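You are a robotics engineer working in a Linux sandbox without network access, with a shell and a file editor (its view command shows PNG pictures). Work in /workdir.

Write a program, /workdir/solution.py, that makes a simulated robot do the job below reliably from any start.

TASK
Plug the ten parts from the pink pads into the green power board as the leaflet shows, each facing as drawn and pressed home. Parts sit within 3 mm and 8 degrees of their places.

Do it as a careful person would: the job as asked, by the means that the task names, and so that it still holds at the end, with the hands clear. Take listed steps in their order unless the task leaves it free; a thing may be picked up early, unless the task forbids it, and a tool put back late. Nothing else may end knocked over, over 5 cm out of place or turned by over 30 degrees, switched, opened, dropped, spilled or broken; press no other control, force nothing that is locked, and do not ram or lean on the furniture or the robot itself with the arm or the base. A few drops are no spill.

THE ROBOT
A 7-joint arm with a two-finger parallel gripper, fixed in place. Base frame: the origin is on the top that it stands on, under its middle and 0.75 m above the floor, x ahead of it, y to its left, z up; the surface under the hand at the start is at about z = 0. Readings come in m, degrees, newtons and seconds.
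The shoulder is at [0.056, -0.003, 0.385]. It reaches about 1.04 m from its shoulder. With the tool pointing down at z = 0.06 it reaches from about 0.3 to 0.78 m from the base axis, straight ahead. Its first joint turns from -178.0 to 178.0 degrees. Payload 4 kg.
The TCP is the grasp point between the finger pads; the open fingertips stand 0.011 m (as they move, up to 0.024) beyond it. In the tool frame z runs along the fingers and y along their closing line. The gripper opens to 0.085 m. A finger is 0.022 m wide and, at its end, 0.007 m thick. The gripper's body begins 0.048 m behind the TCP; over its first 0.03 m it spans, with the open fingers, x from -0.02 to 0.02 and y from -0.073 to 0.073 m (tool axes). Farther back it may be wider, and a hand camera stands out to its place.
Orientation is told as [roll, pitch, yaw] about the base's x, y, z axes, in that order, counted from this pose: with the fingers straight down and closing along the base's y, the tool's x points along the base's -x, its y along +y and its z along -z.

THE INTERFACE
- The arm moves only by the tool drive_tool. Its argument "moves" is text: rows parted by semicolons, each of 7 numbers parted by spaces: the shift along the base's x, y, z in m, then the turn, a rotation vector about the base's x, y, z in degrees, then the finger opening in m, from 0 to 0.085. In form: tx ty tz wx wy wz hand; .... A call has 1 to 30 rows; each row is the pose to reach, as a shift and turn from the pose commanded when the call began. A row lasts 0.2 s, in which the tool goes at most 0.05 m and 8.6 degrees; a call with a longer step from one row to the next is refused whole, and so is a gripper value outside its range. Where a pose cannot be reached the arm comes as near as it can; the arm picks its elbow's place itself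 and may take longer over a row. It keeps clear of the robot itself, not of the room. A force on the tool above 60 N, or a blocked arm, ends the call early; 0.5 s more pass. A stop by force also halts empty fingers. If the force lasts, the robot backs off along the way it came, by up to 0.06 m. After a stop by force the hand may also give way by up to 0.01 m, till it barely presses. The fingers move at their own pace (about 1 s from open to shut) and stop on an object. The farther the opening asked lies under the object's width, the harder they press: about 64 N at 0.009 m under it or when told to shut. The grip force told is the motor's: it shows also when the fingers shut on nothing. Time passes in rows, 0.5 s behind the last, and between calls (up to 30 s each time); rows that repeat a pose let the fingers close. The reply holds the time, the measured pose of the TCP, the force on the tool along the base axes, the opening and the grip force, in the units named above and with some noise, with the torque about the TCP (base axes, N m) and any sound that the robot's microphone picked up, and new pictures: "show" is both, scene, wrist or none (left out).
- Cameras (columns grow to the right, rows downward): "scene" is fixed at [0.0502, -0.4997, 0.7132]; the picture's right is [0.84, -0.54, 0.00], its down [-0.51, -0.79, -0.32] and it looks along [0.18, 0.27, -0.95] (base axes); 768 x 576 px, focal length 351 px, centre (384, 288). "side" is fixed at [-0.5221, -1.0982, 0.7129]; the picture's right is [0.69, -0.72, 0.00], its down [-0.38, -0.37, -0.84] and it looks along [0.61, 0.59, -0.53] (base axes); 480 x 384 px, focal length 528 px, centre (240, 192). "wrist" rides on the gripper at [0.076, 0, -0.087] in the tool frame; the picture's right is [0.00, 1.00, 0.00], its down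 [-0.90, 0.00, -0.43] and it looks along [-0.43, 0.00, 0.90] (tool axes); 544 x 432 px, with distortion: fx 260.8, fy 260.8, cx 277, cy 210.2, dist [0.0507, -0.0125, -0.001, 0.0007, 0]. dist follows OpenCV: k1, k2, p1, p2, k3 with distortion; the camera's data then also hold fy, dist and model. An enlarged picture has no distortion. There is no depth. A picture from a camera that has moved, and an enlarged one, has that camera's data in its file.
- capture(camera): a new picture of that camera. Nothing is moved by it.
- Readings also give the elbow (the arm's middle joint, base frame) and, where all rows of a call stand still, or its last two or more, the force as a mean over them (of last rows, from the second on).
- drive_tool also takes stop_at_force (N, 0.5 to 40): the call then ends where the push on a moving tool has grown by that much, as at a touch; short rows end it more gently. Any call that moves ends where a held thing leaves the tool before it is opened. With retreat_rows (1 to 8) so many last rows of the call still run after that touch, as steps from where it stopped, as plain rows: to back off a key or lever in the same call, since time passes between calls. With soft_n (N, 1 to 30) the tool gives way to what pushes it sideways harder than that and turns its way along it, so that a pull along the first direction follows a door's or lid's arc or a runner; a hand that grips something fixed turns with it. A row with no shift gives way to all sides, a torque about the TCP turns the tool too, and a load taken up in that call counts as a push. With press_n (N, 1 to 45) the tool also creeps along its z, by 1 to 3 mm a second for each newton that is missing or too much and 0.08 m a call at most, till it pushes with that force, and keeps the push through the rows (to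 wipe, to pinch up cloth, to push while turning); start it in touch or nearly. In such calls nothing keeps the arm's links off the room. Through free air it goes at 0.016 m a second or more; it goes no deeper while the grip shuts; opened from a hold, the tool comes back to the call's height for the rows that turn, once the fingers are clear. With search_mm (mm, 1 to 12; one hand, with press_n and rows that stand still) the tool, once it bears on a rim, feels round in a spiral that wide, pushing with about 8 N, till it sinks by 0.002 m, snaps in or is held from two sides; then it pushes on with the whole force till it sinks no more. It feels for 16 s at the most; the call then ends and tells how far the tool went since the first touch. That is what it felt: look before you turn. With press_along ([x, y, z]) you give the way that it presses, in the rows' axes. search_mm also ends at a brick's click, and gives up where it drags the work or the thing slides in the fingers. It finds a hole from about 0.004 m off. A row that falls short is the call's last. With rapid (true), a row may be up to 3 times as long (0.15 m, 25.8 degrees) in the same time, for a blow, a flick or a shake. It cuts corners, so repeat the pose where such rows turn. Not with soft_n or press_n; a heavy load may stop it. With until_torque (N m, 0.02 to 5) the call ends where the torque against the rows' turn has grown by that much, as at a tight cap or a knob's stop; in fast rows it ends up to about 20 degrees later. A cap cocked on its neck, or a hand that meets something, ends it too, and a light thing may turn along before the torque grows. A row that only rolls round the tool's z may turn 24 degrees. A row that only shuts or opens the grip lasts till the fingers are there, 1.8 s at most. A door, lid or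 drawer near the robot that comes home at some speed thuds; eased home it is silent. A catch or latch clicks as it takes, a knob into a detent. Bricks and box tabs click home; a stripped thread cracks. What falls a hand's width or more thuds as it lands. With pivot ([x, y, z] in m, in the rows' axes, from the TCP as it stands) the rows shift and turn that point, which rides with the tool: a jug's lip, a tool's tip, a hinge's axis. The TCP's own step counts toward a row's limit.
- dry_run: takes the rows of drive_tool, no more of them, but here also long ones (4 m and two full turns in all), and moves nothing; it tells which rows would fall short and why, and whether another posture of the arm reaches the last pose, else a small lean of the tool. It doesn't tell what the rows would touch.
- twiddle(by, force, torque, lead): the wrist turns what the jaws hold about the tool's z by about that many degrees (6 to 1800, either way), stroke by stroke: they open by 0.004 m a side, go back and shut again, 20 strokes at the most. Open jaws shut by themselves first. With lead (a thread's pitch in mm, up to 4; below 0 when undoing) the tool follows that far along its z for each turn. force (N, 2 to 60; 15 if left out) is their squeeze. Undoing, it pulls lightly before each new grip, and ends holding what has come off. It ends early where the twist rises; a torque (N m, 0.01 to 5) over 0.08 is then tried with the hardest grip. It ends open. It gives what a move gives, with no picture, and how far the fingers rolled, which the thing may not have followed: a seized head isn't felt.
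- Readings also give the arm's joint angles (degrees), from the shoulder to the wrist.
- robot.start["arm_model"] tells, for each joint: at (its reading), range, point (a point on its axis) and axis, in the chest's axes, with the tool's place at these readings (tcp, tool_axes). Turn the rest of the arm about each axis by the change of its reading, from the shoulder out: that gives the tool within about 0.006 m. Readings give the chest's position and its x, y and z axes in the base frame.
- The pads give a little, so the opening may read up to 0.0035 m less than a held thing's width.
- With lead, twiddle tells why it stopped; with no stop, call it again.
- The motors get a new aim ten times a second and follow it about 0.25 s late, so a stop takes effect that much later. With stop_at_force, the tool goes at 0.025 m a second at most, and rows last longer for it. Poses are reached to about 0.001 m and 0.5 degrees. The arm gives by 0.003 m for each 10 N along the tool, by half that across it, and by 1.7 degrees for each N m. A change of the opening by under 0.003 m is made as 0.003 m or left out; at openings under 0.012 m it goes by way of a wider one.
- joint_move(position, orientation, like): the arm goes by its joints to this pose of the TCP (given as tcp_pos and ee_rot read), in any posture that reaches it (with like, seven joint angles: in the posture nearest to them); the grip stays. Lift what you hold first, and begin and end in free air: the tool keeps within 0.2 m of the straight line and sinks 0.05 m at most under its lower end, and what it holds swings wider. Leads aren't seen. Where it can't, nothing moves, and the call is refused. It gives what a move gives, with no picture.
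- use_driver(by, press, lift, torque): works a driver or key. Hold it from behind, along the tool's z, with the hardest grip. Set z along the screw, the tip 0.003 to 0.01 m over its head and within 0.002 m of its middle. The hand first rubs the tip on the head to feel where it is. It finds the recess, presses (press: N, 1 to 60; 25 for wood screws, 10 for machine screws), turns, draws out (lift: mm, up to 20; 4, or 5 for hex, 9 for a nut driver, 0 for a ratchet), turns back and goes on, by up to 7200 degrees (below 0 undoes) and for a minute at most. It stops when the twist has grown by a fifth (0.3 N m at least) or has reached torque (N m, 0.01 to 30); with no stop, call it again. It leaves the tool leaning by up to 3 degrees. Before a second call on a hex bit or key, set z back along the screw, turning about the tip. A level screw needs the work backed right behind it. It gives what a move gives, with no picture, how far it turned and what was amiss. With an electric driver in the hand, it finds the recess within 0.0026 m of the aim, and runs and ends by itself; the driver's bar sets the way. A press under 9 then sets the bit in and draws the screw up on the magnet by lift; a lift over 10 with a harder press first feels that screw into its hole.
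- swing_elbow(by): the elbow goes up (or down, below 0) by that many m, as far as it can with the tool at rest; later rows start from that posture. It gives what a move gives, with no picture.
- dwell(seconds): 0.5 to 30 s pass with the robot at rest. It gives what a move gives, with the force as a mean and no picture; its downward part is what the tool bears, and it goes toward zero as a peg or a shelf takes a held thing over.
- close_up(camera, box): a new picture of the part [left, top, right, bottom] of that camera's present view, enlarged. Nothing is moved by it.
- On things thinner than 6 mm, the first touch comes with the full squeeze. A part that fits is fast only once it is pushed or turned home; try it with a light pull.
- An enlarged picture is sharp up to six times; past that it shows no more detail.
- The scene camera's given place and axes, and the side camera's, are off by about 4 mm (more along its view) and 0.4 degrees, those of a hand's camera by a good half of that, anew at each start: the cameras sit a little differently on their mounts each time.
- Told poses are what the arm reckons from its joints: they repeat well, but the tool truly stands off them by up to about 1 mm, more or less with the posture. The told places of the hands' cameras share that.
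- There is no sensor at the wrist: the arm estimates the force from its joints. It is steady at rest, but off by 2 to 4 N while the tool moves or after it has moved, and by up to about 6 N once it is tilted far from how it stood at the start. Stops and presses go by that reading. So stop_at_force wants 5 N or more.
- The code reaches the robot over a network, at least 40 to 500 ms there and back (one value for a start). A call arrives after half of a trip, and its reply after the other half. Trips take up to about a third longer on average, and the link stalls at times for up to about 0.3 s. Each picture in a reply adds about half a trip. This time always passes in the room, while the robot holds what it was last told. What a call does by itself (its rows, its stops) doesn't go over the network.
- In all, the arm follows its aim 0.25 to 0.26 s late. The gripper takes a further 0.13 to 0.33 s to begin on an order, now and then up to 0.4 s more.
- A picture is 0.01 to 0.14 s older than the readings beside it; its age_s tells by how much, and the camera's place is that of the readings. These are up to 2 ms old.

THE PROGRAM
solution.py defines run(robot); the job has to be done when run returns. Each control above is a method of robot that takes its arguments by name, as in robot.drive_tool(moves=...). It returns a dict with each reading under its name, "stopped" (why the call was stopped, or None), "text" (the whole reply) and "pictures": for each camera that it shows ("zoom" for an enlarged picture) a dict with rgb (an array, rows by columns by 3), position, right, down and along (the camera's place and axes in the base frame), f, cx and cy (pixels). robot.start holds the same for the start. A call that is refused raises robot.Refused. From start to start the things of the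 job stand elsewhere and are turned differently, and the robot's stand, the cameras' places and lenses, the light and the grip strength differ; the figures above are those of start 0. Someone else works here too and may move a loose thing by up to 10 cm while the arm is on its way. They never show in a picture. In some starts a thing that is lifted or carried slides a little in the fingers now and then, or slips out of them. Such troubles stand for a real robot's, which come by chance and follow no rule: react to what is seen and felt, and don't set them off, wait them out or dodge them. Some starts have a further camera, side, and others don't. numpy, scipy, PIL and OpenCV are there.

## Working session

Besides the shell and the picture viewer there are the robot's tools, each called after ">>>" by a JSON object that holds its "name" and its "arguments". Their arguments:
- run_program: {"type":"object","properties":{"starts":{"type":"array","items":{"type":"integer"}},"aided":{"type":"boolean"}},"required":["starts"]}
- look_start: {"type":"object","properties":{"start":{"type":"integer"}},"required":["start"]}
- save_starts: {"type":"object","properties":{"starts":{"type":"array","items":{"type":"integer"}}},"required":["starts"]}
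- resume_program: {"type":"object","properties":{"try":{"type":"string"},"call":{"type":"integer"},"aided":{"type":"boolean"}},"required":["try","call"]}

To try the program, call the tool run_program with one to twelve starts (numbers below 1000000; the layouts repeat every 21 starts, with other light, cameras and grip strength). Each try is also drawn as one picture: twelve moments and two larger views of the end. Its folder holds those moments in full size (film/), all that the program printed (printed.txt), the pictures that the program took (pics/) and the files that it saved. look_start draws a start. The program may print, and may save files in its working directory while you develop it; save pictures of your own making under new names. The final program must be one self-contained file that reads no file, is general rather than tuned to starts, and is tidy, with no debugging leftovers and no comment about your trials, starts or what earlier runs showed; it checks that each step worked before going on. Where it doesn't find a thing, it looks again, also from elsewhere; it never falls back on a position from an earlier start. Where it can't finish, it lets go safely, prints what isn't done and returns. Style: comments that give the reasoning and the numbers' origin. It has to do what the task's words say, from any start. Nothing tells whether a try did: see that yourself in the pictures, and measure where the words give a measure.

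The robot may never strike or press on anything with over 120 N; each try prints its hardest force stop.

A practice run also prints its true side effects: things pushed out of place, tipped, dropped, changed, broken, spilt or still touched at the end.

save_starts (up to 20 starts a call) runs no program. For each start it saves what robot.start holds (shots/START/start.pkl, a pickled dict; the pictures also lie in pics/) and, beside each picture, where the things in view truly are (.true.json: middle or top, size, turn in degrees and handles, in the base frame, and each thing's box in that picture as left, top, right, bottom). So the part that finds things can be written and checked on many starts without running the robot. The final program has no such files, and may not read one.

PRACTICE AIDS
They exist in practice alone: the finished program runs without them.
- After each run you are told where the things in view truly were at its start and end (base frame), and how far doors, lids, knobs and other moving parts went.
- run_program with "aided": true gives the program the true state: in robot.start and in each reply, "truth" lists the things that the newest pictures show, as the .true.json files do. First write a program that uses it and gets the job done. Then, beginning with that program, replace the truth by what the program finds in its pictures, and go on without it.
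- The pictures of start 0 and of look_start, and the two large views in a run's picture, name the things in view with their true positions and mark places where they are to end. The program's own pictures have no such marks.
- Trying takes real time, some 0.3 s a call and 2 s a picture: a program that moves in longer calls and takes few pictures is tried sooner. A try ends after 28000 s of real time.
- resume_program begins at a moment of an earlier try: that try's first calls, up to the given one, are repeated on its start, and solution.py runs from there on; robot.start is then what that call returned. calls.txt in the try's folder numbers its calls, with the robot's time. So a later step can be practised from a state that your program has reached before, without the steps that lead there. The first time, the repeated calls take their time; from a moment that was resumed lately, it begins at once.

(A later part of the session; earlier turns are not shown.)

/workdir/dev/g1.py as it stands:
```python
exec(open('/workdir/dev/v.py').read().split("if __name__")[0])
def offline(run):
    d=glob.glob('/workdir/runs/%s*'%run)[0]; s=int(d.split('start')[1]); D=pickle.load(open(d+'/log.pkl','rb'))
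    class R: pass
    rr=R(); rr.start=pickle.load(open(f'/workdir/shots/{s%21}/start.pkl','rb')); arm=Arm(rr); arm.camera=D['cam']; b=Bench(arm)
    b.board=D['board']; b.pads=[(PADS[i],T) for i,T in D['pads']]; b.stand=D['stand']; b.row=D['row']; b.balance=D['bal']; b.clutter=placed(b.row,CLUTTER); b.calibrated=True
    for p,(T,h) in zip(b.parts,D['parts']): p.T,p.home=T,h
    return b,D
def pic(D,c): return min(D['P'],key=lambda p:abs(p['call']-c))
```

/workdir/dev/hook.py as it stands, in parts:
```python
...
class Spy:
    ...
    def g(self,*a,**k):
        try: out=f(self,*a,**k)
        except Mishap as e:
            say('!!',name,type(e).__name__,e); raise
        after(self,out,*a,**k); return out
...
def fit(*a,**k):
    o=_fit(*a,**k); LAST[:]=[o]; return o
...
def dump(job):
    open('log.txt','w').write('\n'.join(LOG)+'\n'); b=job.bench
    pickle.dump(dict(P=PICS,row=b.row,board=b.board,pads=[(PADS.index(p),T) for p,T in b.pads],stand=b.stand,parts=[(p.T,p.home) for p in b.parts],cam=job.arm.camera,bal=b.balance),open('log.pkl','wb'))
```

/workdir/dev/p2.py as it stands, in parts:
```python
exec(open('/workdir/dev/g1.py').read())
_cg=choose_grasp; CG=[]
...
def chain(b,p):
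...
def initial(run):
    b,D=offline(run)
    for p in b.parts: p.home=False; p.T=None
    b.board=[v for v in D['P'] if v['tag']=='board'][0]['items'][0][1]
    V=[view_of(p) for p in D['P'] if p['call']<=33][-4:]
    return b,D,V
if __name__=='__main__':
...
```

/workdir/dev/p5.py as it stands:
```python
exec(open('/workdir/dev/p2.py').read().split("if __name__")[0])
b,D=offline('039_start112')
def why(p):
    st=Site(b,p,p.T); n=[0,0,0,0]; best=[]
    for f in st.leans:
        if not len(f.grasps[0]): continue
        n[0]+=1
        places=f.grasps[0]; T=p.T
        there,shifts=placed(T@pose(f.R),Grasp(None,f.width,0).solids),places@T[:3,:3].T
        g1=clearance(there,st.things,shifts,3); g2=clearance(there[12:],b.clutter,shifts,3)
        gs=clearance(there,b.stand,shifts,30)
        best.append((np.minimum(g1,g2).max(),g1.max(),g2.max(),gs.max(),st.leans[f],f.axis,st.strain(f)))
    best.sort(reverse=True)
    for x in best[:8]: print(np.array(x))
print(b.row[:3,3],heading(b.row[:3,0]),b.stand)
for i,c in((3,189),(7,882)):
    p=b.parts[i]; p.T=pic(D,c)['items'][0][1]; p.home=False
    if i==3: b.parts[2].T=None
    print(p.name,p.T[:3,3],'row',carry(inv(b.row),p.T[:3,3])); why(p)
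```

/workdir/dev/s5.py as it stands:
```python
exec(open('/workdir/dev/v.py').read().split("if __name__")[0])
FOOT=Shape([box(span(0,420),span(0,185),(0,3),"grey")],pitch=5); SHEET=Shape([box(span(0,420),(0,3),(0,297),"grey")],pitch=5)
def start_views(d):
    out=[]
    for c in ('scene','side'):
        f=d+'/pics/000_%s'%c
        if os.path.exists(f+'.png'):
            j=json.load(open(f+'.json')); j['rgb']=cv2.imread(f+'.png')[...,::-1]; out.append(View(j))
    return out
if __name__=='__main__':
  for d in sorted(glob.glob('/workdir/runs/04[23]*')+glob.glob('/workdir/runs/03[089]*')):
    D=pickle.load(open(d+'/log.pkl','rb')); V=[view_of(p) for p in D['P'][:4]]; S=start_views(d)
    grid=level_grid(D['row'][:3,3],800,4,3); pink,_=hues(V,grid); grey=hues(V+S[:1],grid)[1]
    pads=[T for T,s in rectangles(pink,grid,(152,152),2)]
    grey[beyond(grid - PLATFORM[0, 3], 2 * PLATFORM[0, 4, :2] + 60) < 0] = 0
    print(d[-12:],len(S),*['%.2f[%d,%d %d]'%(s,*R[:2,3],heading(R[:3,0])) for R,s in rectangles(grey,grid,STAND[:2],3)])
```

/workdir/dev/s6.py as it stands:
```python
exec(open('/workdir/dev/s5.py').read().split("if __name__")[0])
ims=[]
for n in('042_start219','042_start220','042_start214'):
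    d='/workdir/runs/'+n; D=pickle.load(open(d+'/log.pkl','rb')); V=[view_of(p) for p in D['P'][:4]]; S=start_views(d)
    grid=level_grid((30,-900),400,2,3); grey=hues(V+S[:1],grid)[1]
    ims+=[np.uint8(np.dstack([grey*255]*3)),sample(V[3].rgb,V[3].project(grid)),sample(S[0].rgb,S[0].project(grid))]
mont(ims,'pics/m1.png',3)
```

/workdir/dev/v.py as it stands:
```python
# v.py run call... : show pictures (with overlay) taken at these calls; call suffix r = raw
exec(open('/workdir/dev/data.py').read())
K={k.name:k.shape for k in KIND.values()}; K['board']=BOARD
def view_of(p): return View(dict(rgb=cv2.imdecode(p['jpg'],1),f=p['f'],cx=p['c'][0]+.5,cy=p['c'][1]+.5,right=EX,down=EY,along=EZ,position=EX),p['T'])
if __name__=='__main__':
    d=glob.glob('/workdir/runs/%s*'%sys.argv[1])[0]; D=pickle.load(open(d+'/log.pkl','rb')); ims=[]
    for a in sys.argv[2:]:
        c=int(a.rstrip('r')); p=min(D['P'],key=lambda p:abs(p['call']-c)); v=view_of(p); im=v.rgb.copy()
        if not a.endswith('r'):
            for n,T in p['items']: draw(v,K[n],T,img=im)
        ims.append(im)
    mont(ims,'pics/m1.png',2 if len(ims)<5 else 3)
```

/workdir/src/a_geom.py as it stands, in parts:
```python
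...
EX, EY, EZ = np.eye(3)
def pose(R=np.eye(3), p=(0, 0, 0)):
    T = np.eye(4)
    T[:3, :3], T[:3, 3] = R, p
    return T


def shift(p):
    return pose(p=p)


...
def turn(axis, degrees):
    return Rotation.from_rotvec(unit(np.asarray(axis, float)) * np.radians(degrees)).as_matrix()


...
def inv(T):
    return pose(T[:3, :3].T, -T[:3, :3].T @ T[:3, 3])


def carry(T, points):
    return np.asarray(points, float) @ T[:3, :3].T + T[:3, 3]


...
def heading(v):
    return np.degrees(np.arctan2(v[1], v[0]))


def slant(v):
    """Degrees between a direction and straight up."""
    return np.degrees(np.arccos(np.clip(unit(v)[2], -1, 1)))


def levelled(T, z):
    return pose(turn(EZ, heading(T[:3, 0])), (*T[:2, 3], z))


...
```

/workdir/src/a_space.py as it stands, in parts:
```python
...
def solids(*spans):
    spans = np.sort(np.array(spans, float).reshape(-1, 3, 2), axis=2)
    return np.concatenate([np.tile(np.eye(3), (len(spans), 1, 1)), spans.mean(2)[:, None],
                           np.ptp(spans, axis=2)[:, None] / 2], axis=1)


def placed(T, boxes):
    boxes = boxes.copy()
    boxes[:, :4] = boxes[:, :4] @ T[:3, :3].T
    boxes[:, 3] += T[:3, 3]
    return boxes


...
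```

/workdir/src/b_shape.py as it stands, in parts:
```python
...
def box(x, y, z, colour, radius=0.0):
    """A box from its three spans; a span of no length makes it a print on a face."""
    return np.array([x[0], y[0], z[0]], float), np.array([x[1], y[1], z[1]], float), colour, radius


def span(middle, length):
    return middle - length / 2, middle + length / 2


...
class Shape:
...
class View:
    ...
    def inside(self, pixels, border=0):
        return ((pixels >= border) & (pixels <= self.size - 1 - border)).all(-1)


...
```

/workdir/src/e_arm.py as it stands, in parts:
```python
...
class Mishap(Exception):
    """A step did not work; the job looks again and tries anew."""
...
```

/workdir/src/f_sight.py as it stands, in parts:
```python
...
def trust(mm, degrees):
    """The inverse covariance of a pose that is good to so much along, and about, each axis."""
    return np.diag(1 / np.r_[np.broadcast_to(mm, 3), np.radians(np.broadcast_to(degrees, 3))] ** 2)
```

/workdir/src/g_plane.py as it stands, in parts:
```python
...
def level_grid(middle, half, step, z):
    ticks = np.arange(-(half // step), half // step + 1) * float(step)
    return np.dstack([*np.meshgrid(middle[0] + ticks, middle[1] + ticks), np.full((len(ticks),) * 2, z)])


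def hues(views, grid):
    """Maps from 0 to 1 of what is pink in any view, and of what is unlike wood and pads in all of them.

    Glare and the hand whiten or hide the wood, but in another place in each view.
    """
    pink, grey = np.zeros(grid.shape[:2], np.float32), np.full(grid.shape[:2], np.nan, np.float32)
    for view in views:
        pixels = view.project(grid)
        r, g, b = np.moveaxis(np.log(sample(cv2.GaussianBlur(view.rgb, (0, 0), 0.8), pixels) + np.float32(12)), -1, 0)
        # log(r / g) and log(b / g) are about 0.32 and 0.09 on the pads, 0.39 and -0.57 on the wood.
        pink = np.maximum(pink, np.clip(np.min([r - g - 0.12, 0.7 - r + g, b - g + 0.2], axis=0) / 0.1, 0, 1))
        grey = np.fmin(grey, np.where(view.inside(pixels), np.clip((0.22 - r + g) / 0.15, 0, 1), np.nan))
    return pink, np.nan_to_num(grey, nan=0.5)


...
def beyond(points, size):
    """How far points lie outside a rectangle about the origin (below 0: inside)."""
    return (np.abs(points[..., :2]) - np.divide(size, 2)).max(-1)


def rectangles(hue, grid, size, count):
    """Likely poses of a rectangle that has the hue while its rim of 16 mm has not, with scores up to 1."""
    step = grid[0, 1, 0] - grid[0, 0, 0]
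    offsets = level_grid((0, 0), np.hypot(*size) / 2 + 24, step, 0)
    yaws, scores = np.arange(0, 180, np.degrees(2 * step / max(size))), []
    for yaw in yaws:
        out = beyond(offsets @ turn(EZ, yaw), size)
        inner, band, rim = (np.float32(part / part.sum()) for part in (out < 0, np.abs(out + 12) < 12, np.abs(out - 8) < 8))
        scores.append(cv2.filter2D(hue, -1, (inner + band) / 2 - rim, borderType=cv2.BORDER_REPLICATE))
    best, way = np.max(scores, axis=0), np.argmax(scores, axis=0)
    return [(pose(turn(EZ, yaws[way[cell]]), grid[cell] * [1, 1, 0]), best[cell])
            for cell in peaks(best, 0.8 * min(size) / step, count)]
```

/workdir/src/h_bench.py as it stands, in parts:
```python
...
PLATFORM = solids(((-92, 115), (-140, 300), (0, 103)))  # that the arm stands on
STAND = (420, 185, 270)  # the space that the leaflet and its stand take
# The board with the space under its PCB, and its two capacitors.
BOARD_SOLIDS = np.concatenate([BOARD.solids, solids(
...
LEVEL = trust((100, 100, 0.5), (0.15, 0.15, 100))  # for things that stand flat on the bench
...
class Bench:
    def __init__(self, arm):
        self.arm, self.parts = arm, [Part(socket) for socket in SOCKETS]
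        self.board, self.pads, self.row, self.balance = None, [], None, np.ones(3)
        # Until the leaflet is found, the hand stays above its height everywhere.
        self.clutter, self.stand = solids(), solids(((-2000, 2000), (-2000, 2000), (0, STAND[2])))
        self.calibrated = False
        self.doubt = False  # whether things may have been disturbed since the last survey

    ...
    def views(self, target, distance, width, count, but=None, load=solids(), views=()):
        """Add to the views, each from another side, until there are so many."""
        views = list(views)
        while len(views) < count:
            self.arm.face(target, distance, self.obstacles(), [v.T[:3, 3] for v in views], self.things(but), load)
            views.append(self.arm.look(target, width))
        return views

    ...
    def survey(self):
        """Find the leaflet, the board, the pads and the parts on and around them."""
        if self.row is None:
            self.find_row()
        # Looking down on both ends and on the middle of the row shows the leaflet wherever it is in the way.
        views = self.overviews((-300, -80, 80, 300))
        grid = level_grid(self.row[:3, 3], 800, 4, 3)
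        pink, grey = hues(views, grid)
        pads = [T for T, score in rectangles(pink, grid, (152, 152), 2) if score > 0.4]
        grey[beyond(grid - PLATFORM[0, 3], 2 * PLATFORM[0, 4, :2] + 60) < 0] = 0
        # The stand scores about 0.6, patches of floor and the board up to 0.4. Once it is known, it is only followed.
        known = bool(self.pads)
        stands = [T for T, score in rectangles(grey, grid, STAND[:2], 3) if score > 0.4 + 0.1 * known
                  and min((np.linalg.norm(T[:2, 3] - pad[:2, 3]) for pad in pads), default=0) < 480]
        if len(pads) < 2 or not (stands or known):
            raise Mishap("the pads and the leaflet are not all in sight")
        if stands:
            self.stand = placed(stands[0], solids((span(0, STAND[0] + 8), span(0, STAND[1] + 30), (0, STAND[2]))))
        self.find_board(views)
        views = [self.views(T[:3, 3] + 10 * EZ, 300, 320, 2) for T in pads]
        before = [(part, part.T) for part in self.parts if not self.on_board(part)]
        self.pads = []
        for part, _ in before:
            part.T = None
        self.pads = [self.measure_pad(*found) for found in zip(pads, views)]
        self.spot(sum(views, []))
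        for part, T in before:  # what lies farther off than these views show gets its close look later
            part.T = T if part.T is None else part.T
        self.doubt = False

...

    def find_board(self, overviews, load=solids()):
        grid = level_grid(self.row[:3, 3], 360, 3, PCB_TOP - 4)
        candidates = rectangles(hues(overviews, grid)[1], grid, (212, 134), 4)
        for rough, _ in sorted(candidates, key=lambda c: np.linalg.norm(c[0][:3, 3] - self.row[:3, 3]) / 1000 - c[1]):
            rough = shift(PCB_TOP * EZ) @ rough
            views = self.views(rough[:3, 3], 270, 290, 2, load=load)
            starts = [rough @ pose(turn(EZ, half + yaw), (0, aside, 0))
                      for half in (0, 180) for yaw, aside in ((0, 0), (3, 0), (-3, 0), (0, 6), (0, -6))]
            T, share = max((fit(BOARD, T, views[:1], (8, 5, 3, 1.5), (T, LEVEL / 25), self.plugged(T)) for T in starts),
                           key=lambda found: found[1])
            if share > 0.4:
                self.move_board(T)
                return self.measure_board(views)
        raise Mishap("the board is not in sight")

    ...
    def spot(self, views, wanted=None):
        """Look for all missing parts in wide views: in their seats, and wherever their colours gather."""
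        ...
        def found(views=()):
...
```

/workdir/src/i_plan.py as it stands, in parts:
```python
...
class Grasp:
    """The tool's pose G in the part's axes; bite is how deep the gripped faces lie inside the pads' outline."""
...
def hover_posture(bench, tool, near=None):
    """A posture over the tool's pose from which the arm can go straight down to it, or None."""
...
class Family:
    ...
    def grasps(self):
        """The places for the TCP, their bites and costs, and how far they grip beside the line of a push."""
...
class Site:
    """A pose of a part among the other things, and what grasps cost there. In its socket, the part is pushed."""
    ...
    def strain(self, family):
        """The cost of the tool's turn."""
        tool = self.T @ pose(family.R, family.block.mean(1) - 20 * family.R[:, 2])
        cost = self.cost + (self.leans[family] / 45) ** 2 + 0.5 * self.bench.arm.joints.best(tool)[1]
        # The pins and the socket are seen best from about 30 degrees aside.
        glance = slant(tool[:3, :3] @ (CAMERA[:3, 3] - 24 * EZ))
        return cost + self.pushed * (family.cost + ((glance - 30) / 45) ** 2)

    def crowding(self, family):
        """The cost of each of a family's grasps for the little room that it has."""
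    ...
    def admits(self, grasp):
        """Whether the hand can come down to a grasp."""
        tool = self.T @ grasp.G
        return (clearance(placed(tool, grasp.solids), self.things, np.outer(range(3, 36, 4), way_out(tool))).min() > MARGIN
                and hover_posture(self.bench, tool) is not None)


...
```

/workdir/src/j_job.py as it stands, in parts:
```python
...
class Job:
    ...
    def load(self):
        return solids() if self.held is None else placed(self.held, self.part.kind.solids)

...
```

View /workdir/pics/m1.png

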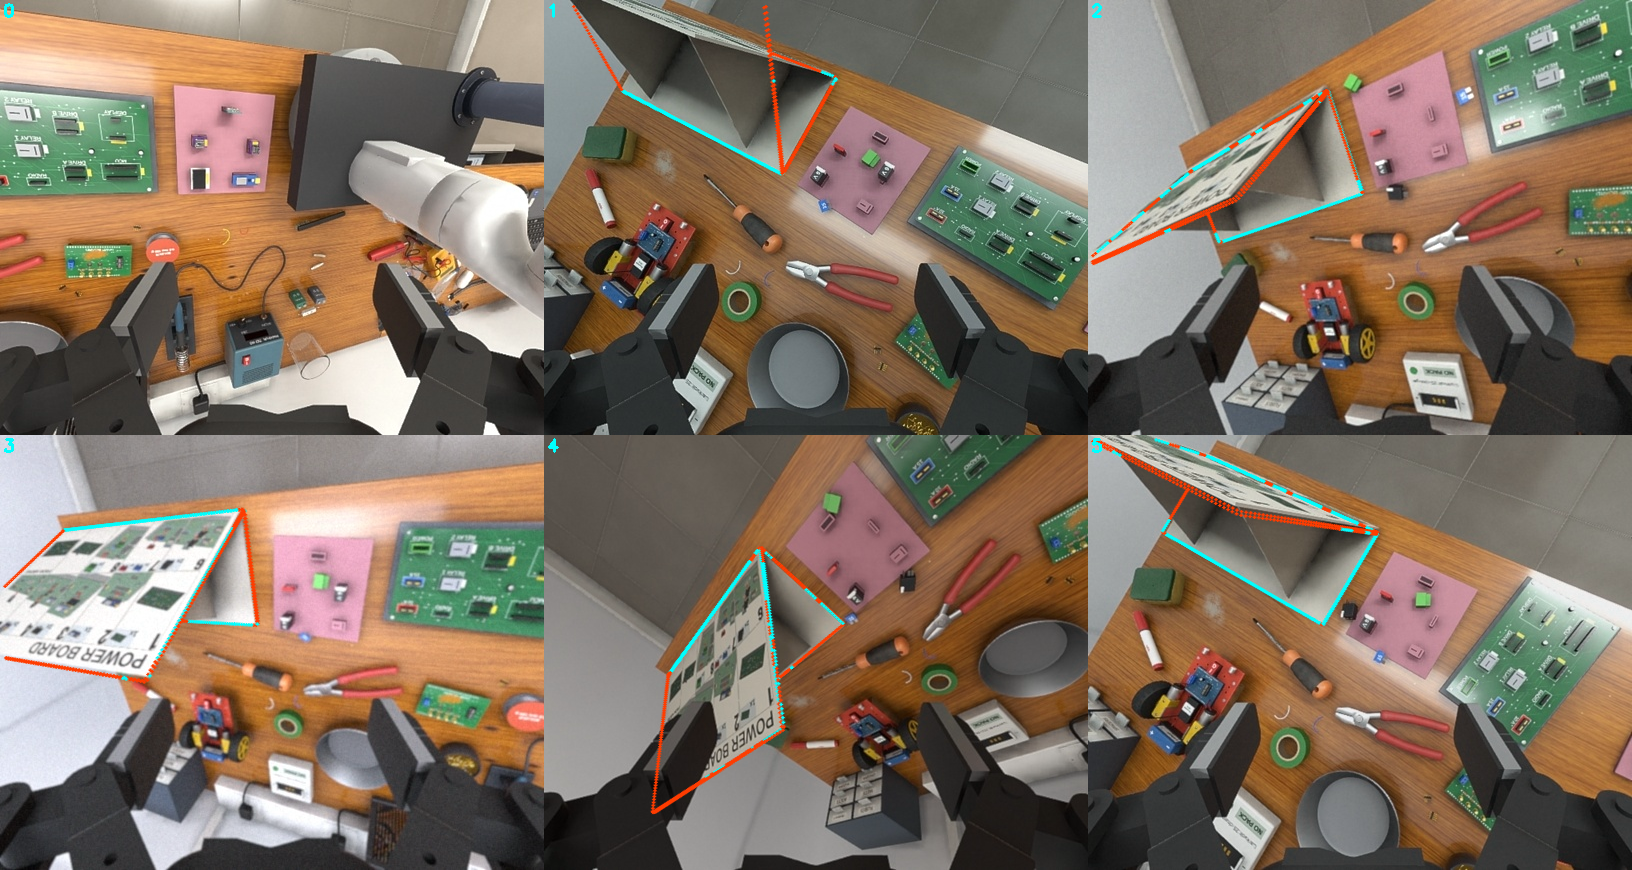

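```bash
cd /workdir && sed -i '1s/.*/exec(open("\/workdir\/dev\/s5.py").read().rsplit("if __name__",1)[0])/' dev/s6.py && sed -i "s/mont(ims,'pics\/m1.png',3)/mont(ims,'pics\/m1.png',3,scale=.7)/" dev/s6.py && python dev/s6.py
```

```text
(no output)
```

View /workdir/pics/m1.png

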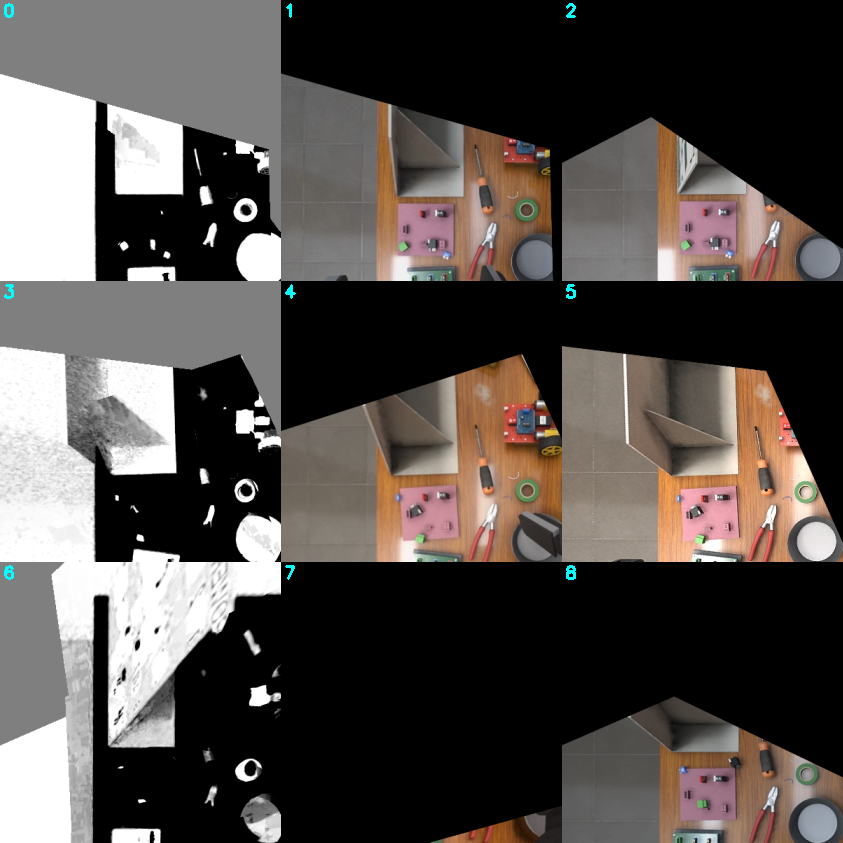

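```bash
cd /workdir && python - <<'E'
import re
s=open('src/g_plane.py').read()
s=s.replace('''    """Maps from 0 to 1 of what is pink in any view, and of what is unlike wood and pads in all of them.
''','''    """Maps from 0 to 1 of what is pink in any view, and of what is unlike wood and pads in all that show it.
''')
s=s.replace('''        pink = np.maximum(pink, np.clip(np.min([r - g - 0.12, 0.7 - r + g, b - g + 0.2], axis=0) / 0.1, 0, 1))
        grey = np.fmin(grey, np.where(view.inside(pixels), np.clip((0.22 - r + g) / 0.15, 0, 1), np.nan))
    return pink, np.nan_to_num(grey, nan=0.5)
''','''        pink = np.maximum(pink, np.clip(np.min([r - g - 0.12, 0.7 - r + g, b - g + 0.2], axis=0) / 0.1, 0, 1))
        grey = np.fmin(grey, np.where(view.inside(pixels), np.clip((0.29 - r + g) / 0.14, 0, 1), np.nan))
    return pink, grey
''')
s=s.replace('''    """Likely poses of a rectangle that has the hue while its rim of 16 mm has not, with scores up to 1."""
''','''    """Likely poses of a rectangle that has the hue while its rim of 16 mm has not, with scores up to 1.

    Up to half of it may lie where the map is blank.
    """
''')
s=s.replace('''    yaws, scores = np.arange(0, 180, np.degrees(2 * step / max(size))), []
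''','''    yaws, scores = np.arange(0, 180, np.degrees(2 * step / max(size))), []
    maps = np.float32(np.dstack([np.nan_to_num(hue - 0.5), np.isfinite(hue)]))

    def mean(part):
        total, seen = cv2.split(cv2.filter2D(maps, -1, np.float32(part / part.sum()), borderType=cv2.BORDER_CONSTANT))
        return total / np.maximum(seen, 0.5)

''')
s=s.replace('''        inner, band, rim = (np.float32(part / part.sum()) for part in (out < 0, np.abs(out + 12) < 12, np.abs(out - 8) < 8))
        scores.append(cv2.filter2D(hue, -1, (inner + band) / 2 - rim, borderType=cv2.BORDER_REPLICATE))
''','''        scores.append((mean(out < 0) + mean(np.abs(out + 12) < 12)) / 2 - mean(np.abs(out - 8) < 8))
''')
open('src/g_plane.py','w').write(s)
E
cat > dev/s7.py <<'E'
exec(open('/workdir/dev/s5.py').read().rsplit("if __name__",1)[0])
for d in sorted(glob.glob('/workdir/runs/04[23]*')+glob.glob('/workdir/runs/03[089]*')):
    D=pickle.load(open(d+'/log.pkl','rb')); V=[view_of(p) for p in D['P'][:4]]; t=time.time()
    grid=level_grid(D['row'][:3,3],800,4,3); pink,grey=hues(V,grid)
    pads=[T for T,s in rectangles(pink,grid,(152,152),2)]
    grey[beyond(grid - PLATFORM[0, 3], 2 * PLATFORM[0, 4, :2] + 60) < 0] = np.nan
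    c=[(R,s) for R,s in rectangles(grey,grid,STAND[:2],8) if min(np.linalg.norm(R[:2,3]-p[:2,3]) for p in pads)<480]
    side=[np.nanmean(grey[np.abs(carry(inv(D['row']),grid)[...,1]-y)<60]) for y in(-230,230)]
    g2=level_grid(D['row'][:3,3],360,3,18); B=rectangles(hues(V,g2)[1],g2,(212,134),3)
    print(d[-12:],*['%.2f[%d,%d %d]'%(s,*R[:2,3],heading(R[:3,0])) for R,s in c[:3]],np.array(side),'board',*['%.2f[%d,%d]'%(s,*R[:2,3]) for R,s in B[:2]],'%.0fs'%(time.time()-t))
E
python dev/s7.py
```

```text
s/030_start2 0.68[-193,-1024 90] 0.62[-193,-872 90] 0.61[19,-968 89] [0.18 1.  ] board 0.89[39,-426] 0.73[408,-552] 9s
s/038_start0 0.62[-191,-886 90] 0.57[21,-966 89] 0.52[-191,-734 90] [0.99 0.26] board 0.72[393,-582] 0.69[27,-426] 9s
s/038_start1 0.62[711,-650 137] 0.47[51,118 90] 0.46[323,-594 135] [1.   0.26] board 0.76[693,-126] 0.76[339,-267] 9s
039_start105 0.68[-192,-1012 90] 0.65[-192,-828 89] 0.61[-192,-656 89] [1.   0.19] board 0.85[24,-426] 0.71[396,-594] 9s
039_start112 0.56[700,-657 134] 0.55[52,-325 135] 0.46[52,143 90] [1.   0.27] board 0.91[333,-288] 0.81[39,-6] 9s
039_start121 0.67[-186,-940 90] 0.64[38,-972 89] 0.54[-186,-788 90] [0.97 0.23] board 0.78[39,-462] 0.73[390,-585] 9s
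039_start123 0.67[-185,-1027 90] 0.62[-189,-879 90] 0.60[-189,-379 89] [0.21 0.99] board 0.91[33,-408] 0.75[411,-546] 9s
042_start213 0.68[-192,-1021 90] 0.65[-192,-841 90] 0.60[-192,-665 89] [1.   0.22] board 0.84[51,-429] 0.74[396,-540] 9s
042_start214 0.72[-195,-1015 90] 0.64[-195,-863 90] 0.63[-195,-707 90] [0.19 0.97] board 0.89[15,-435] 0.71[-171,-678] 9s
042_start215 0.69[-188,-1006 90] 0.64[-188,-842 90] 0.60[-192,-694 90] [1.   0.17] board 0.91[69,-417] 0.75[408,-549] 8s
042_start216 0.66[20,-963 90] 0.48[480,-655 132] 0.46[52,41 89] [0.95 0.16] board 0.88[51,-429] 0.75[396,-543] 9s
042_start218 0.66[-186,-838 90] 0.59[30,-962 87] 0.54[-190,-690 90] [0.99 0.19] board 0.76[402,-567] 0.75[33,-423] 9s
042_start219 0.61[26,-941 82] 0.46[50,39 89] 0.42[478,-657 128] [1.   0.14] board 0.83[66,-432] 0.74[402,-543] 9s
042_start220 0.67[37,-955 88] 0.46[53,41 89] 0.45[485,-655 133] [0.94 0.18] board 0.89[69,-423] 0.77[405,-552] 9s
042_start221 0.69[-186,-1015 90] 0.63[-186,-835 90] 0.61[-190,-687 90] [0.23 1.  ] board 0.89[63,-438] 0.66[-165,-168] 9s
```

```bash
cd /workdir && cat > dev/s7.py <<'E'
exec(open('/workdir/dev/s5.py').read().rsplit("if __name__",1)[0])
LEAN=pose(turn(EX,-30),(0,-92.5,3)); ims=[]
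for d in sorted(glob.glob('/workdir/runs/04[23]*')+glob.glob('/workdir/runs/03[089]*')):
    D=pickle.load(open(d+'/log.pkl','rb')); V=[view_of(p) for p in D['P'][:4]]; t=time.time(); row=D['row']
    grid=level_grid(row[:3,3],800,4,3); pink,grey=hues(V,grid)
    grey[beyond(grid - PLATFORM[0, 3], 2 * PLATFORM[0, 4, :2] + 60) < 0] = 0
    c=[(R,s) for R,s in rectangles(grey,grid,STAND[:2],10) if abs(carry(inv(row),R[:3,3])[1])<130 and abs(carry(inv(row),R[:3,3])[0])>350]
    side=[np.nanmean(grey[np.abs(carry(inv(row),grid)[...,1]-y)<60]) for y in(-230,230)]
    back=row[:3,1]*np.sign(side[0]-side[1]); R=c[0][0]; R=R@pose(turn(EZ,180*(R[:3,1]@back<0)))
    F=[fit(FOOT,T,V,(16,8,4,2),(T,LEVEL),[(SHEET,T@LEAN)]) for T in (R@pose(turn(EZ,y),(0,a,0)) for y,a in((0,0),(6,0),(-6,0),(0,20),(0,-20)))]
    T,sh=max(F,key=lambda f:f[1]); S,s2=fit(SHEET,T@LEAN,V,(12,6,3),(T@LEAN,trust(3,3)))
    print(d[-12:],*['%.2f'%s for R,s in c[:2]],np.array([f[1] for f in F]),'[%d,%d %d]'%(*T[:2,3],heading(T[:3,0])),'%.2f'%s2,carry(inv(T@LEAN),carry(S,[(-210,0,297),(-210,0,0)])).ravel()-[-210,0,297,-210,0,0],'%.0fs'%(time.time()-t))
E
python dev/s7.py
```

```text
s/030_start2 0.61 [0.84 0.79 0.72 0.61 0.57] [18,-958 -89] 0.59 [ 8.39  9.17 -8.17  6.34  3.28 -8.11] 5s
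s/038_start0 0.57 [0.76 0.74 0.51 0.46 0.42] [26,-960 -88] 0.55 [-10.42  -7.24  -7.76  22.95  -3.08  -5.85] 5s
s/038_start1 0.62 0.42 [0.74 0.75 0.78 0.39 0.41] [716,-650 -41] 0.44 [ 43.93  -4.46 -13.92  32.08  -4.47 -13.69] 5s
039_start105 0.57 [0.82 0.78 0.67 0.53 0.59] [15,-957 -89] 0.58 [ 8.97  9.59 -8.85  7.5   3.55 -8.78] 5s
039_start112 0.56 0.54 [0.7  0.45 0.7  0.47 0.32] [693,-651 -44] 0.46 [11.64  9.93 -7.75  6.26  3.36 -7.63] 5s
039_start121 0.64 0.47 [0.83 0.76 0.48 0.47 0.32] [39,-975 -90] 0.55 [ 37.09  -5.01 -17.92  26.72  -3.55 -17.74] 5s
039_start123 0.55 [0.84 0.8  0.68 0.51 0.39] [38,-955 -93] 0.67 [ 2.81  8.49 -7.81  7.18  4.75 -7.75] 5s
042_start213 0.54 [0.84 0.79 0.7  0.59 0.46] [40,-938 -88] 0.63 [ 3.89  7.78 -8.08  6.91  4.17 -8.04] 5s
042_start214 0.56 [0.79 0.45 0.59 0.5  0.43] [29,-963 -89] 0.60 [ 6.29 10.53 -7.36  5.8   3.12 -7.27] 5s
042_start215 0.59 [0.84 0.79 0.58 0.5  0.44] [28,-949 -88] 0.60 [11.13  8.64 -7.44  6.39  2.91 -7.35] 5s
042_start216 0.66 [0.88 0.84 0.41 0.37 0.42] [16,-965 -89] 0.46 [ -3.07  -5.75 -10.8   14.48 -10.05 -10.25] 5s
042_start218 0.59 [0.78 0.77 0.52 0.45 0.32] [34,-963 -93] 0.58 [ 9.21 -8.64 -2.99 23.21 -4.05 -2.62] 5s
042_start219 0.61 0.36 [0.25 0.44 0.28 0.72 0.18] [58,-941 -91] 0.47 [66.16  2.81 34.14  9.38 -4.31 39.7 ] 5s
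042_start220 0.67 [0.89 0.83 0.51 0.5  0.39] [36,-959 -91] 0.34 [51.98 -0.18 32.22 -4.57 -7.81 37.76] 5s
042_start221 0.55 [0.83 0.52 0.83 0.5  0.42] [34,-941 -90] 0.65 [ 4.53  7.97 -7.46  6.77  4.09 -7.42] 5s
```

```bash
cd /workdir && python - <<'E'
s=open('src/h_bench.py').read()
s=s.replace('''STAND = (420, 185, 270)  # the space that the leaflet and its stand take
''','''# The leaflet leans back from the front edge of its foot, on two gussets that begin 60 mm from its ends.
FOOT = Shape([box(span(0, 420), span(0, 185), (0, 3), "grey")], pitch=5)
SHEET, LEANING = Shape([box(span(0, 420), (0, 3), (0, 297), "grey")], pitch=50), pose(turn(EX, -30), (0, -92.5, 3))
STAND = np.concatenate([FOOT.solids, solids((span(0, 300), span(0, 185), (0, 264))),
                        placed(LEANING, solids((span(0, 426), (-12, 16), (0, 300))))])
''')
s=s.replace("solids(((-2000, 2000), (-2000, 2000), (0, STAND[2])))","solids(((-2000, 2000), (-2000, 2000), (0, 270)))")
a=s.index("        grey[beyond(grid - PLATFORM"); b=s.index("        self.find_board(views)\n        views = [self.views(T[:3, 3] + 10")
s=s[:a]+'''        if len(pads) < 2:
            raise Mishap("the pads are not in sight")
        self.find_stand(views, grid, grey)
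'''+s[b:]
s=s.replace('''    def find_board(self, overviews, load=solids()):
''','''    def find_stand(self, views, grid, grey):
        """The leaflet stands beyond one end of the row and faces the reader's side, where the floor shows."""
        grey[beyond(grid - PLATFORM[0, 3], 2 * PLATFORM[0, 4, :2] + 60) < 0] = 0
        aside = carry(inv(self.row), grid)[..., 1]
        back = self.row[:3, 1] * np.subtract(*[np.nanmean(grey[np.abs(aside - y) < 60]) for y in (-230, 230)])
        for rough, score in rectangles(grey, grid, FOOT.size[:2], 10):
            along, aside, _ = np.abs(carry(inv(self.row), rough[:3, 3]))
            if score > 0.4 and along > 350 and aside < 130:  # it scores about 0.6, but so does the floor
                starts = [rough @ pose(turn(EZ, 180 * (rough[:3, 1] @ back < 0) + yaw), (0, off, 0))
                          for yaw, off in ((0, 0), (6, 0), (-6, 0), (0, 20), (0, -20))]
                T, share = max((fit(FOOT, T, views, (16, 8, 4, 2), (T, LEVEL), [(SHEET, T @ LEANING)]) for T in starts),
                               key=lambda found: found[1])
                if share > 0.5:
                    self.stand = placed(T, STAND)
                    return
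        if not self.pads:  # once it is known, it is only followed
            raise Mishap("the leaflet is not in sight")

    def find_board(self, overviews, load=solids()):
''')
open('src/h_bench.py','w').write(s)
s=open('dev/g1.py').read()
s=s.replace("    return b,D","""    if len(b.stand)==1 and b.pads:
        V=[view_of(p) for p in D['P'][:4]]; grid=level_grid(b.row[:3,3],800,4,3); b.find_stand(V,grid,hues(V,grid)[1]); D['stand']=b.stand; pickle.dump(D,open(d+'/log.pkl','wb'))
    return b,D""")
open('dev/g1.py','w').write(s)
E
sed -i 's/^FOOT=Shape.*$//' dev/s5.py; python dev/p5.py
cat > dev/p7.py <<'E'
exec(open('/workdir/dev/p2.py').read().split("if __name__")[0])
b,D=offline('039_start112')
for i,p in enumerate(b.parts): p.home=i<2; p.T=None
p=b.parts[2]; p.T=pic(D,189)['items'][0][1]; print(p.T); print(chain(b,p))
E
python dev/p7.py
```

```text
[ 336. -273.    0.] -45.567266409857936 [[[   0.71   -0.7    -0.  ]
  [   0.7     0.71    0.01]
  [  -0.     -0.01    1.  ]
  [ 693.21 -651.16   18.47]
  [ 210.     92.5     1.5 ]]

 [[   0.71   -0.7    -0.  ]
  [   0.7     0.71    0.01]
  [  -0.     -0.01    1.  ]
  [ 692.8  -652.14  148.97]
  [ 150.     92.5   132.  ]]

 [[   0.71   -0.7    -0.  ]
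  [   0.61    0.62   -0.49]
  [   0.35    0.35    0.87]
  [ 681.7  -663.34  148.76]
  [ 213.     14.    150.  ]]]
driver (DRIVE B) [ 281.23 -107.44   14.77] row [-156.56   76.79   14.77]
[ 3.    3.    3.   30.   61.07  0.    2.03]
[ 3.    3.    3.   30.   56.07  0.    1.73]
[ 3.    3.    3.   30.   56.07  0.    1.73]
[ 3.    3.    3.   30.   51.07  0.    1.29]
[ 3.    3.    3.   30.   51.07  0.    1.45]
[ 3.    3.    3.   30.   51.07  0.    1.44]
[ 3.    3.    3.   30.   48.93  0.     inf]
[ 3.    3.    3.   30.   48.93  0.     inf]
blue fuse (15 A) [ 614.2  -425.4     1.79] row [303.58  91.97   1.79]
[-1.53 -1.53  3.   16.48 25.29  2.    0.32]
[-1.53 -1.53  3.   16.48 25.29  2.    0.32]
[-1.57 -1.57  3.   14.34 15.48  2.    0.12]
[-1.8  -1.8   1.93 18.2  35.2   2.    0.61]
[-1.8  -1.8  -0.09 18.2  35.2   2.    0.61]
[-1.92 -1.53 -1.78 18.9  40.17  2.    0.8 ]
[-1.96 -1.96  3.   15.46 20.36  2.    0.2 ]
[-1.96 -1.96  3.   15.46 20.36  2.    0.2 ]
[[   0.7     0.14    0.7   281.23]
 [   0.72   -0.13   -0.68 -107.44]
 [  -0.      0.98   -0.19   14.77]
 [   0.      0.      0.      1.  ]]
t101 DIR c6.9 b4.5 ax0 51/50 4s
```

```bash
cd /workdir && cat > dev/s8.py <<'E'
exec(open('/workdir/dev/s5.py').read().rsplit("if __name__",1)[0])
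R=[]
for d in sorted(glob.glob('/workdir/runs/04[23]*')+glob.glob('/workdir/runs/039*')):
    D=pickle.load(open(d+'/log.pkl','rb')); V=[view_of(p) for p in D['P'][:4]]
    b=Bench.__new__(Bench); b.row=D['row']; b.pads=[]; grid=level_grid(b.row[:3,3],800,4,3); b.find_stand(V,grid,hues(V,grid)[1])
    T=levelled(pose(b.stand[0,:3].T,b.stand[0,3]),0); R.append((T,V))
for L,W in ((420,185),(420,175),(420,195),(405,185),(435,185),(435,195),(450,195),(440,200)):
    F=Shape([box(span(0,L),span(0,W),(0,3),"grey")],pitch=5)
    print(L,W,np.array([max(fit(F,T@shift((dx,0,0)),V,(12,8,4,2),(T,LEVEL*1000),[(SHEET,T@LEANING)])[1] for dx in (-8,8)) for T,V in R]))
E
python dev/s8.py
cat > dev/p7.py <<'E'
exec(open('/workdir/dev/p2.py').read().split("if __name__")[0])
b,D,V=initial('039_start112'); b.spot(V)
for i,p in enumerate(b.parts): p.home=i<2
b.parts[3].T=None
p=b.parts[2]; p.T=pic(D,189)['items'][0][1]; st=Site(b,p,p.T); n=0
for f in sorted(st.leans,key=st.leans.get):
    if len(f.grasps[0]) and np.isfinite(st.crowding(f)).any() and np.isfinite(st.strain(f)):
        i=(st.crowding(f)+f.grasps[2]).argmin(); g=Grasp(pose(f.R,f.grasps[0][i]),f.width,0); n+=1
        if n<12: print('ax',f.axis,'w',f.width,'lean%.0f'%st.leans[f],'bite%.1f'%f.grasps[1][i],st.admits(g),hover_posture(b,p.T@g.G) is not None)
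print(n,chain(b,p))
E
python dev/p7.py
```

```text
420 185 [0.78 0.61 0.81 0.76 0.77 0.76 0.76 0.88 0.79 0.83 0.88 0.73]
420 175 [0.82 0.6  0.75 0.8  0.8  0.81 0.82 0.74 0.78 0.75 0.74 0.8 ]
420 195 [0.86 0.73 0.79 0.86 0.85 0.85 0.86 0.86 0.82 0.77 0.86 0.83]
405 185 [0.7  0.61 0.81 0.76 0.76 0.75 0.77 0.88 0.78 0.83 0.88 0.72]
435 185 [0.69 0.59 0.8  0.75 0.71 0.56 0.79 0.88 0.78 0.83 0.88 0.78]
435 195 [0.85 0.72 0.77 0.86 0.76 0.62 0.85 0.86 0.82 0.77 0.86 0.82]
450 195 [0.51 0.62 0.76 0.6  0.7  0.63 0.85 0.86 0.78 0.66 0.86 0.67]
440 200 [0.62 0.68 0.78 0.51 0.69 0.57 0.76 0.84 0.51 0.79 0.83 0.66]
ax 0 w 11.0 lean1 bite5.3 True True
ax 0 w 20.4 lean1 bite6.4 True True
ax 0 w 11.0 lean1 bite5.3 True True
ax 0 w 20.4 lean1 bite6.4 True True
ax 0 w 11.0 lean6 bite4.9 True True
ax 0 w 20.4 lean6 bite5.7 True True
ax 0 w 11.0 lean6 bite4.9 True True
ax 0 w 20.4 lean6 bite5.7 True True
ax 0 w 11.0 lean11 bite6.4 True True
ax 0 w 11.0 lean11 bite6.4 True True
ax 0 w 20.4 lean11 bite7.1 True True
48 t101 DIR c6.9 b4.5 ax0 51/50 5s
```

```bash
cd /workdir && sed -i 's/span(0, 420), span(0, 185), (0, 3)/span(0, 420), span(0, 191), (0, 3)/; s/(0, -92.5, 3))/(0, -93, 3))/; s/span(0, 300), span(0, 185), (0, 264)/span(0, 300), span(0, 191), (0, 264)/; s/(16, 8, 4, 2), (T, LEVEL), /(16, 8, 4, 2), (T, 1000 * LEVEL), /' src/h_bench.py; python - <<'E'
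import pickle,glob
d=glob.glob('/workdir/runs/039_start112')[0]; D=pickle.load(open(d+'/log.pkl','rb')); D['stand']=D['stand'][:1]; pickle.dump(D,open(d+'/log.pkl','wb'))
E
grep -n "^\[1[5-9][0-9]\]" runs/039_start112/log.txt | cut -c1-150 | tail -14; sort runs/039_start112/printed.txt | uniq -c | cut -c1-150; grep -n "inspect\|PLAN\|!!" runs/039_start112/log.txt | cut -c1-130 | sed -n 24,60p
```

```text
71:[151] draw_out done
72:[151] pick done
73:[152]   held [0.1,0.0,0.2] [0.3,-0.7,-0.3] 0.59 grip 10.9 50N
74:[156] !! travel Slipped the part slipped out of the fingers
75:[156] !! insert Slipped the part slipped out of the fingers
76:[156] recovered
77:[173] board [337.1,-287.2,22.0] -47.6
78:[184] spot missing ['driver (DRIVE B)']
79:[189] inspect driver (DRIVE A) True 0.93/0.81 [281.2,-107.4,14.8]
80:[190]   pad 0.72 [-0.7,-0.0,-0.2]
81:[192] recovered
      1 Not plugged in: driver (DRIVE A), blue fuse (15 A)
      1 [1, 1, 0, 1, 1, 1, 1, 0, 1, 1] 7140 s real
      1 the driver (DRIVE A) is nowhere in sight
     24 the fingers find no room at the blue fuse (15 A); looking again
     18 the fingers find no room at the driver (DRIVE A); looking again
     16 the fingers find no room at the driver (DRIVE B); looking again
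      1 the part slipped out of the fingers; looking again
154:[721] inspect radio (RADIO) True 0.82/0.77 [144.6,-159.3,17.2]
156:[722] PLAN radio (RADIO) at [144.6,-159.3,17.2] tilt5 dir w4.6 bite10.9 ax1 lean 16/15 camup tip [-1.8,-0.7,6.9]
176:[764] inspect relay (RELAY 1) True 0.88/0.82 [526.1,-341.6,12.4]
178:[765] PLAN relay (RELAY 1) at [526.1,-341.6,12.4] tilt99 TWO>90 w32.0 bite6.1 ax2 lean 10/4 camup tip [0.3,-3.7,8.0]
191:[787] inspect relay (RELAY 1) True 0.79/0.78 [511.3,-401.8,14.2]
193:[788] PLAN relay (RELAY 1) at [511.3,-401.8,14.2] tilt92 dir w21.7 bite7.8 ax0 lean 57/35 camdn tip [0.0,3.0,12.9]
212:[833] inspect relay (RELAY 2) True 0.42/0.77 [553.2,-418.4,16.8]
214:[834] PLAN relay (RELAY 2) at [553.2,-418.4,16.8] tilt0 dir w21.7 bite10.8 ax0 lean 5/5 camdn tip [0.0,-0.6,4.9]
236:[882] inspect blue fuse (15 A) True 0.71/0.85 [614.2,-425.4,1.8]
241:[921] inspect blue fuse (15 A) True 0.72/0.87 [614.2,-425.7,2.1]
246:[963] inspect blue fuse (15 A) True 0.73/0.86 [614.2,-425.6,2.3]
251:[1005] inspect blue fuse (15 A) True 0.73/0.86 [614.1,-425.6,1.9]
256:[1047] inspect blue fuse (15 A) True 0.72/0.87 [614.1,-425.5,2.4]
261:[1086] inspect blue fuse (15 A) True 0.68/0.86 [614.3,-425.7,1.9]
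266:[1125] inspect blue fuse (15 A) True 0.72/0.87 [614.3,-425.6,2.2]
271:[1164] inspect blue fuse (15 A) True 0.72/0.86 [614.1,-426.2,1.8]
276:[1201] inspect red fuse (10 A) True 0.79/0.74 [514.9,-456.6,17.4]
278:[1202] PLAN red fuse (10 A) at [514.9,-456.6,17.4] tilt0 dir w5.2 bite8.4 ax1 lean 0/0 camdn tip [0.0,0.0,4.1]
301:[1246] inspect terminal plug (POWER) True 0.81/0.84 [422.8,-459.2,12.6]
303:[1247] PLAN terminal plug (POWER) at [422.8,-459.2,12.6] tilt90 TWO>90 w22.0 bite6.6 ax2 lean 0/0 camdn tip [-2.0,-3.6,4.0]
319:[1274] inspect terminal plug (POWER) True 0.82/0.88 [526.9,-384.4,13.0]
321:[1275] PLAN terminal plug (POWER) at [526.9,-384.4,13.0] tilt90 dir w20.8 bite6.9 ax0 lean 60/30 camdn tip [0.0,5.0,4.7]
351:[1337] inspect driver (DRIVE A) True 0.79/0.78 [282.4,-106.7,15.2]
356:[1371] inspect driver (DRIVE A) True 0.87/0.83 [282.3,-106.7,14.7]
361:[1406] inspect driver (DRIVE A) True 0.92/0.83 [282.4,-106.7,14.5]
366:[1441] inspect driver (DRIVE A) True 1.09/0.81 [282.3,-106.7,15.0]
371:[1476] inspect driver (DRIVE A) True 1.02/0.84 [282.4,-106.9,14.8]
376:[1511] inspect driver (DRIVE A) True 1.06/0.84 [282.4,-106.7,14.5]
381:[1546] inspect driver (DRIVE A) True 1.00/0.82 [282.4,-106.7,14.9]
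386:[1582] inspect driver (DRIVE A) True 1.02/0.83 [282.4,-106.8,14.9]
391:[1617] inspect driver (DRIVE B) True 0.61/0.76 [282.3,-106.9,14.7]
396:[1653] inspect driver (DRIVE B) True 0.35/0.72 [282.2,-106.5,14.6]
401:[1688] inspect driver (DRIVE B) True 0.95/0.78 [282.3,-106.9,14.9]
406:[1724] inspect driver (DRIVE B) True 0.89/0.78 [282.5,-106.7,14.7]
411:[1760] inspect driver (DRIVE B) True 0.74/0.77 [282.2,-106.7,14.5]
416:[1796] inspect driver (DRIVE B) True 0.51/0.75 [282.3,-106.7,14.8]
421:[1833] inspect driver (DRIVE B) True 0.96/0.77 [282.5,-106.8,14.6]
```

```bash
cd /workdir; python dev/p5.py | tail -9 | head -5; cat > dev/p8.py <<'E'
exec(open('/workdir/dev/p2.py').read().split("if __name__")[0])
def state(run):
    if run[:3] in('042','043'): b,D=offline(run)
    else:
        b,D,V=initial(run); b.spot(V); seen=set()
        for v in D['P']:   # first close look at each lying kind
            if v['tag']=='insp':
                n,T=v['items'][0]
                for i,p in enumerate(b.parts):
                    if p.kind.name==n and i not in seen and p.T is not None and np.linalg.norm(p.T[:3,3]-T[:3,3])<8: p.T=T; seen.add(i)
    return b
if __name__=='__main__':
  for run in sys.argv[1:]:
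    b=state(run); print(run)
    for p in b.parts:
        if p.T is not None and slant(p.T[:3,2])>8: print('  %-6s'%p.kind.name[:6],chain(b,p),flush=True)
        p.home=True
E
(python dev/p8.py 042_start213 042_start214 042_start215 042_start216 > /tmp/a.txt 2>&1 &  python dev/p8.py 042_start218 042_start220 042_start221 039_start112 039_start123 > /tmp/b.txt 2>&1; wait); cat /tmp/a.txt /tmp/b.txt
```

```text
blue fuse (15 A) [ 614.2  -425.4     1.79] row [303.58  91.97   1.79]
[-0.86 -0.86  3.   19.54 10.7   2.    0.06]
[-1.05 -1.05  3.   19.62 15.48  2.    0.12]
[-1.15 -1.15  3.   19.77 20.36  2.    0.2 ]
[-1.15 -1.15  3.   19.77 20.36  2.    0.2 ]
042_start213
  displa t15 DIR c2.3 b5.6 ax0 5/10 1s
  relay  t90 two c1.8 b9.3 ax0 1/1 z6 | t90 DIR c4.8 b6.9 ax0 50/40 17s
  blue f t100 two c4.6 b3.2 ax0 20/1 z6 | t86 DIR c7.4 b2.8 ax0 61/25 16s
  termin t90 DIR c7.0 b3.9 ax0 60/30 3s
042_start214
  relay  t106 two c2.4 b6.6 ax0 9/25 z6 | t90 DIR c5.2 b6.7 ax0 60/30 23s
  blue f t87 two c6.3 b2.7 ax0 28/29 z6 | t86 DIR c7.4 b2.8 ax0 56/30 14s
  termin t90 two c1.7 b6.6 ax2 0/0 z6 | t90 DIR c5.3 b6.8 ax0 60/30 15s
042_start215
  relay  t91 two c2.1 b9.3 ax0 1/1 z6 | t90 DIR c4.9 b6.0 ax0 50/40 22s
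  blue f NOROOM 12s
  termin t90 two c1.7 b6.6 ax2 0/0 z6 | t90 DIR c4.9 b6.0 ax0 50/40 11s
042_start216
  displa t13 DIR c2.2 b6.0 ax0 13/0 0s
  driver t8 DIR c2.5 b8.9 ax1 9/5 3s
  radio  t88 DIR c10.3 b4.9 ax1 54/40 12s
  relay  t91 two c2.4 b8.1 ax0 11/10 z6 | t90 DIR c4.9 b6.0 ax0 50/40 20s
  blue f t87 two c4.1 b3.6 ax0 2/1 z6 | t86 DIR c7.4 b2.8 ax0 61/25 14s
  termin t91 DIR c6.6 b5.7 ax0 56/35 1s
042_start218
  driver t101 two c5.8 b4.5 ax0 51/50 z6 | t0 DIR c2.0 b9.9 ax1 0/0 29s
  relay  t90 two c1.9 b9.3 ax0 1/1 z6 | t90 DIR c5.3 b6.8 ax0 60/30 24s
  blue f t86 two c4.4 b3.4 ax0 2/1 z6 | t86 DIR c7.4 b2.8 ax0 61/25 14s
  termin t90 two c1.9 b7.8 ax0 5/5 z6 | t90 DIR c5.3 b6.8 ax0 60/30 15s
042_start220
  relay  t91 DIR c5.6 b6.0 ax0 56/35 2s
  blue f t118 two c5.9 b2.4 ax0 28/4 z6 | t86 DIR c7.6 b2.8 ax0 61/25 20s
  termin t90 two c1.8 b8.7 ax0 0/0 z6 | t90 DIR c4.9 b6.0 ax0 50/40 12s
042_start221
  relay  t91 DIR c7.0 b4.4 ax0 61/30 7s
  blue f t88 two c8.2 b1.9 ax0 37/39 z6 | t86 DIR c7.4 b2.8 ax0 56/30 13s
  termin t90 two c2.4 b6.0 ax0 15/15 z6 | t90 DIR c4.9 b6.0 ax0 50/40 13s
039_start112
  driver t101 DIR c6.9 b4.5 ax0 51/50 5s
  relay  t99 two c1.7 b6.1 ax2 10/4 z6 | t90 DIR c5.3 b6.9 ax0 55/35 28s
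  blue f NOROOM 11s
  termin t90 two c1.7 b6.6 ax2 0/0 z6 | t90 DIR c5.3 b6.8 ax0 60/30 12s
039_start123
  relay  t105 two c1.9 b9.6 ax0 15/1 z6 | t90 DIR c5.1 b6.0 ax0 50/40 17s
  termin t90 DIR c5.7 b6.3 ax0 55/35 1s
```

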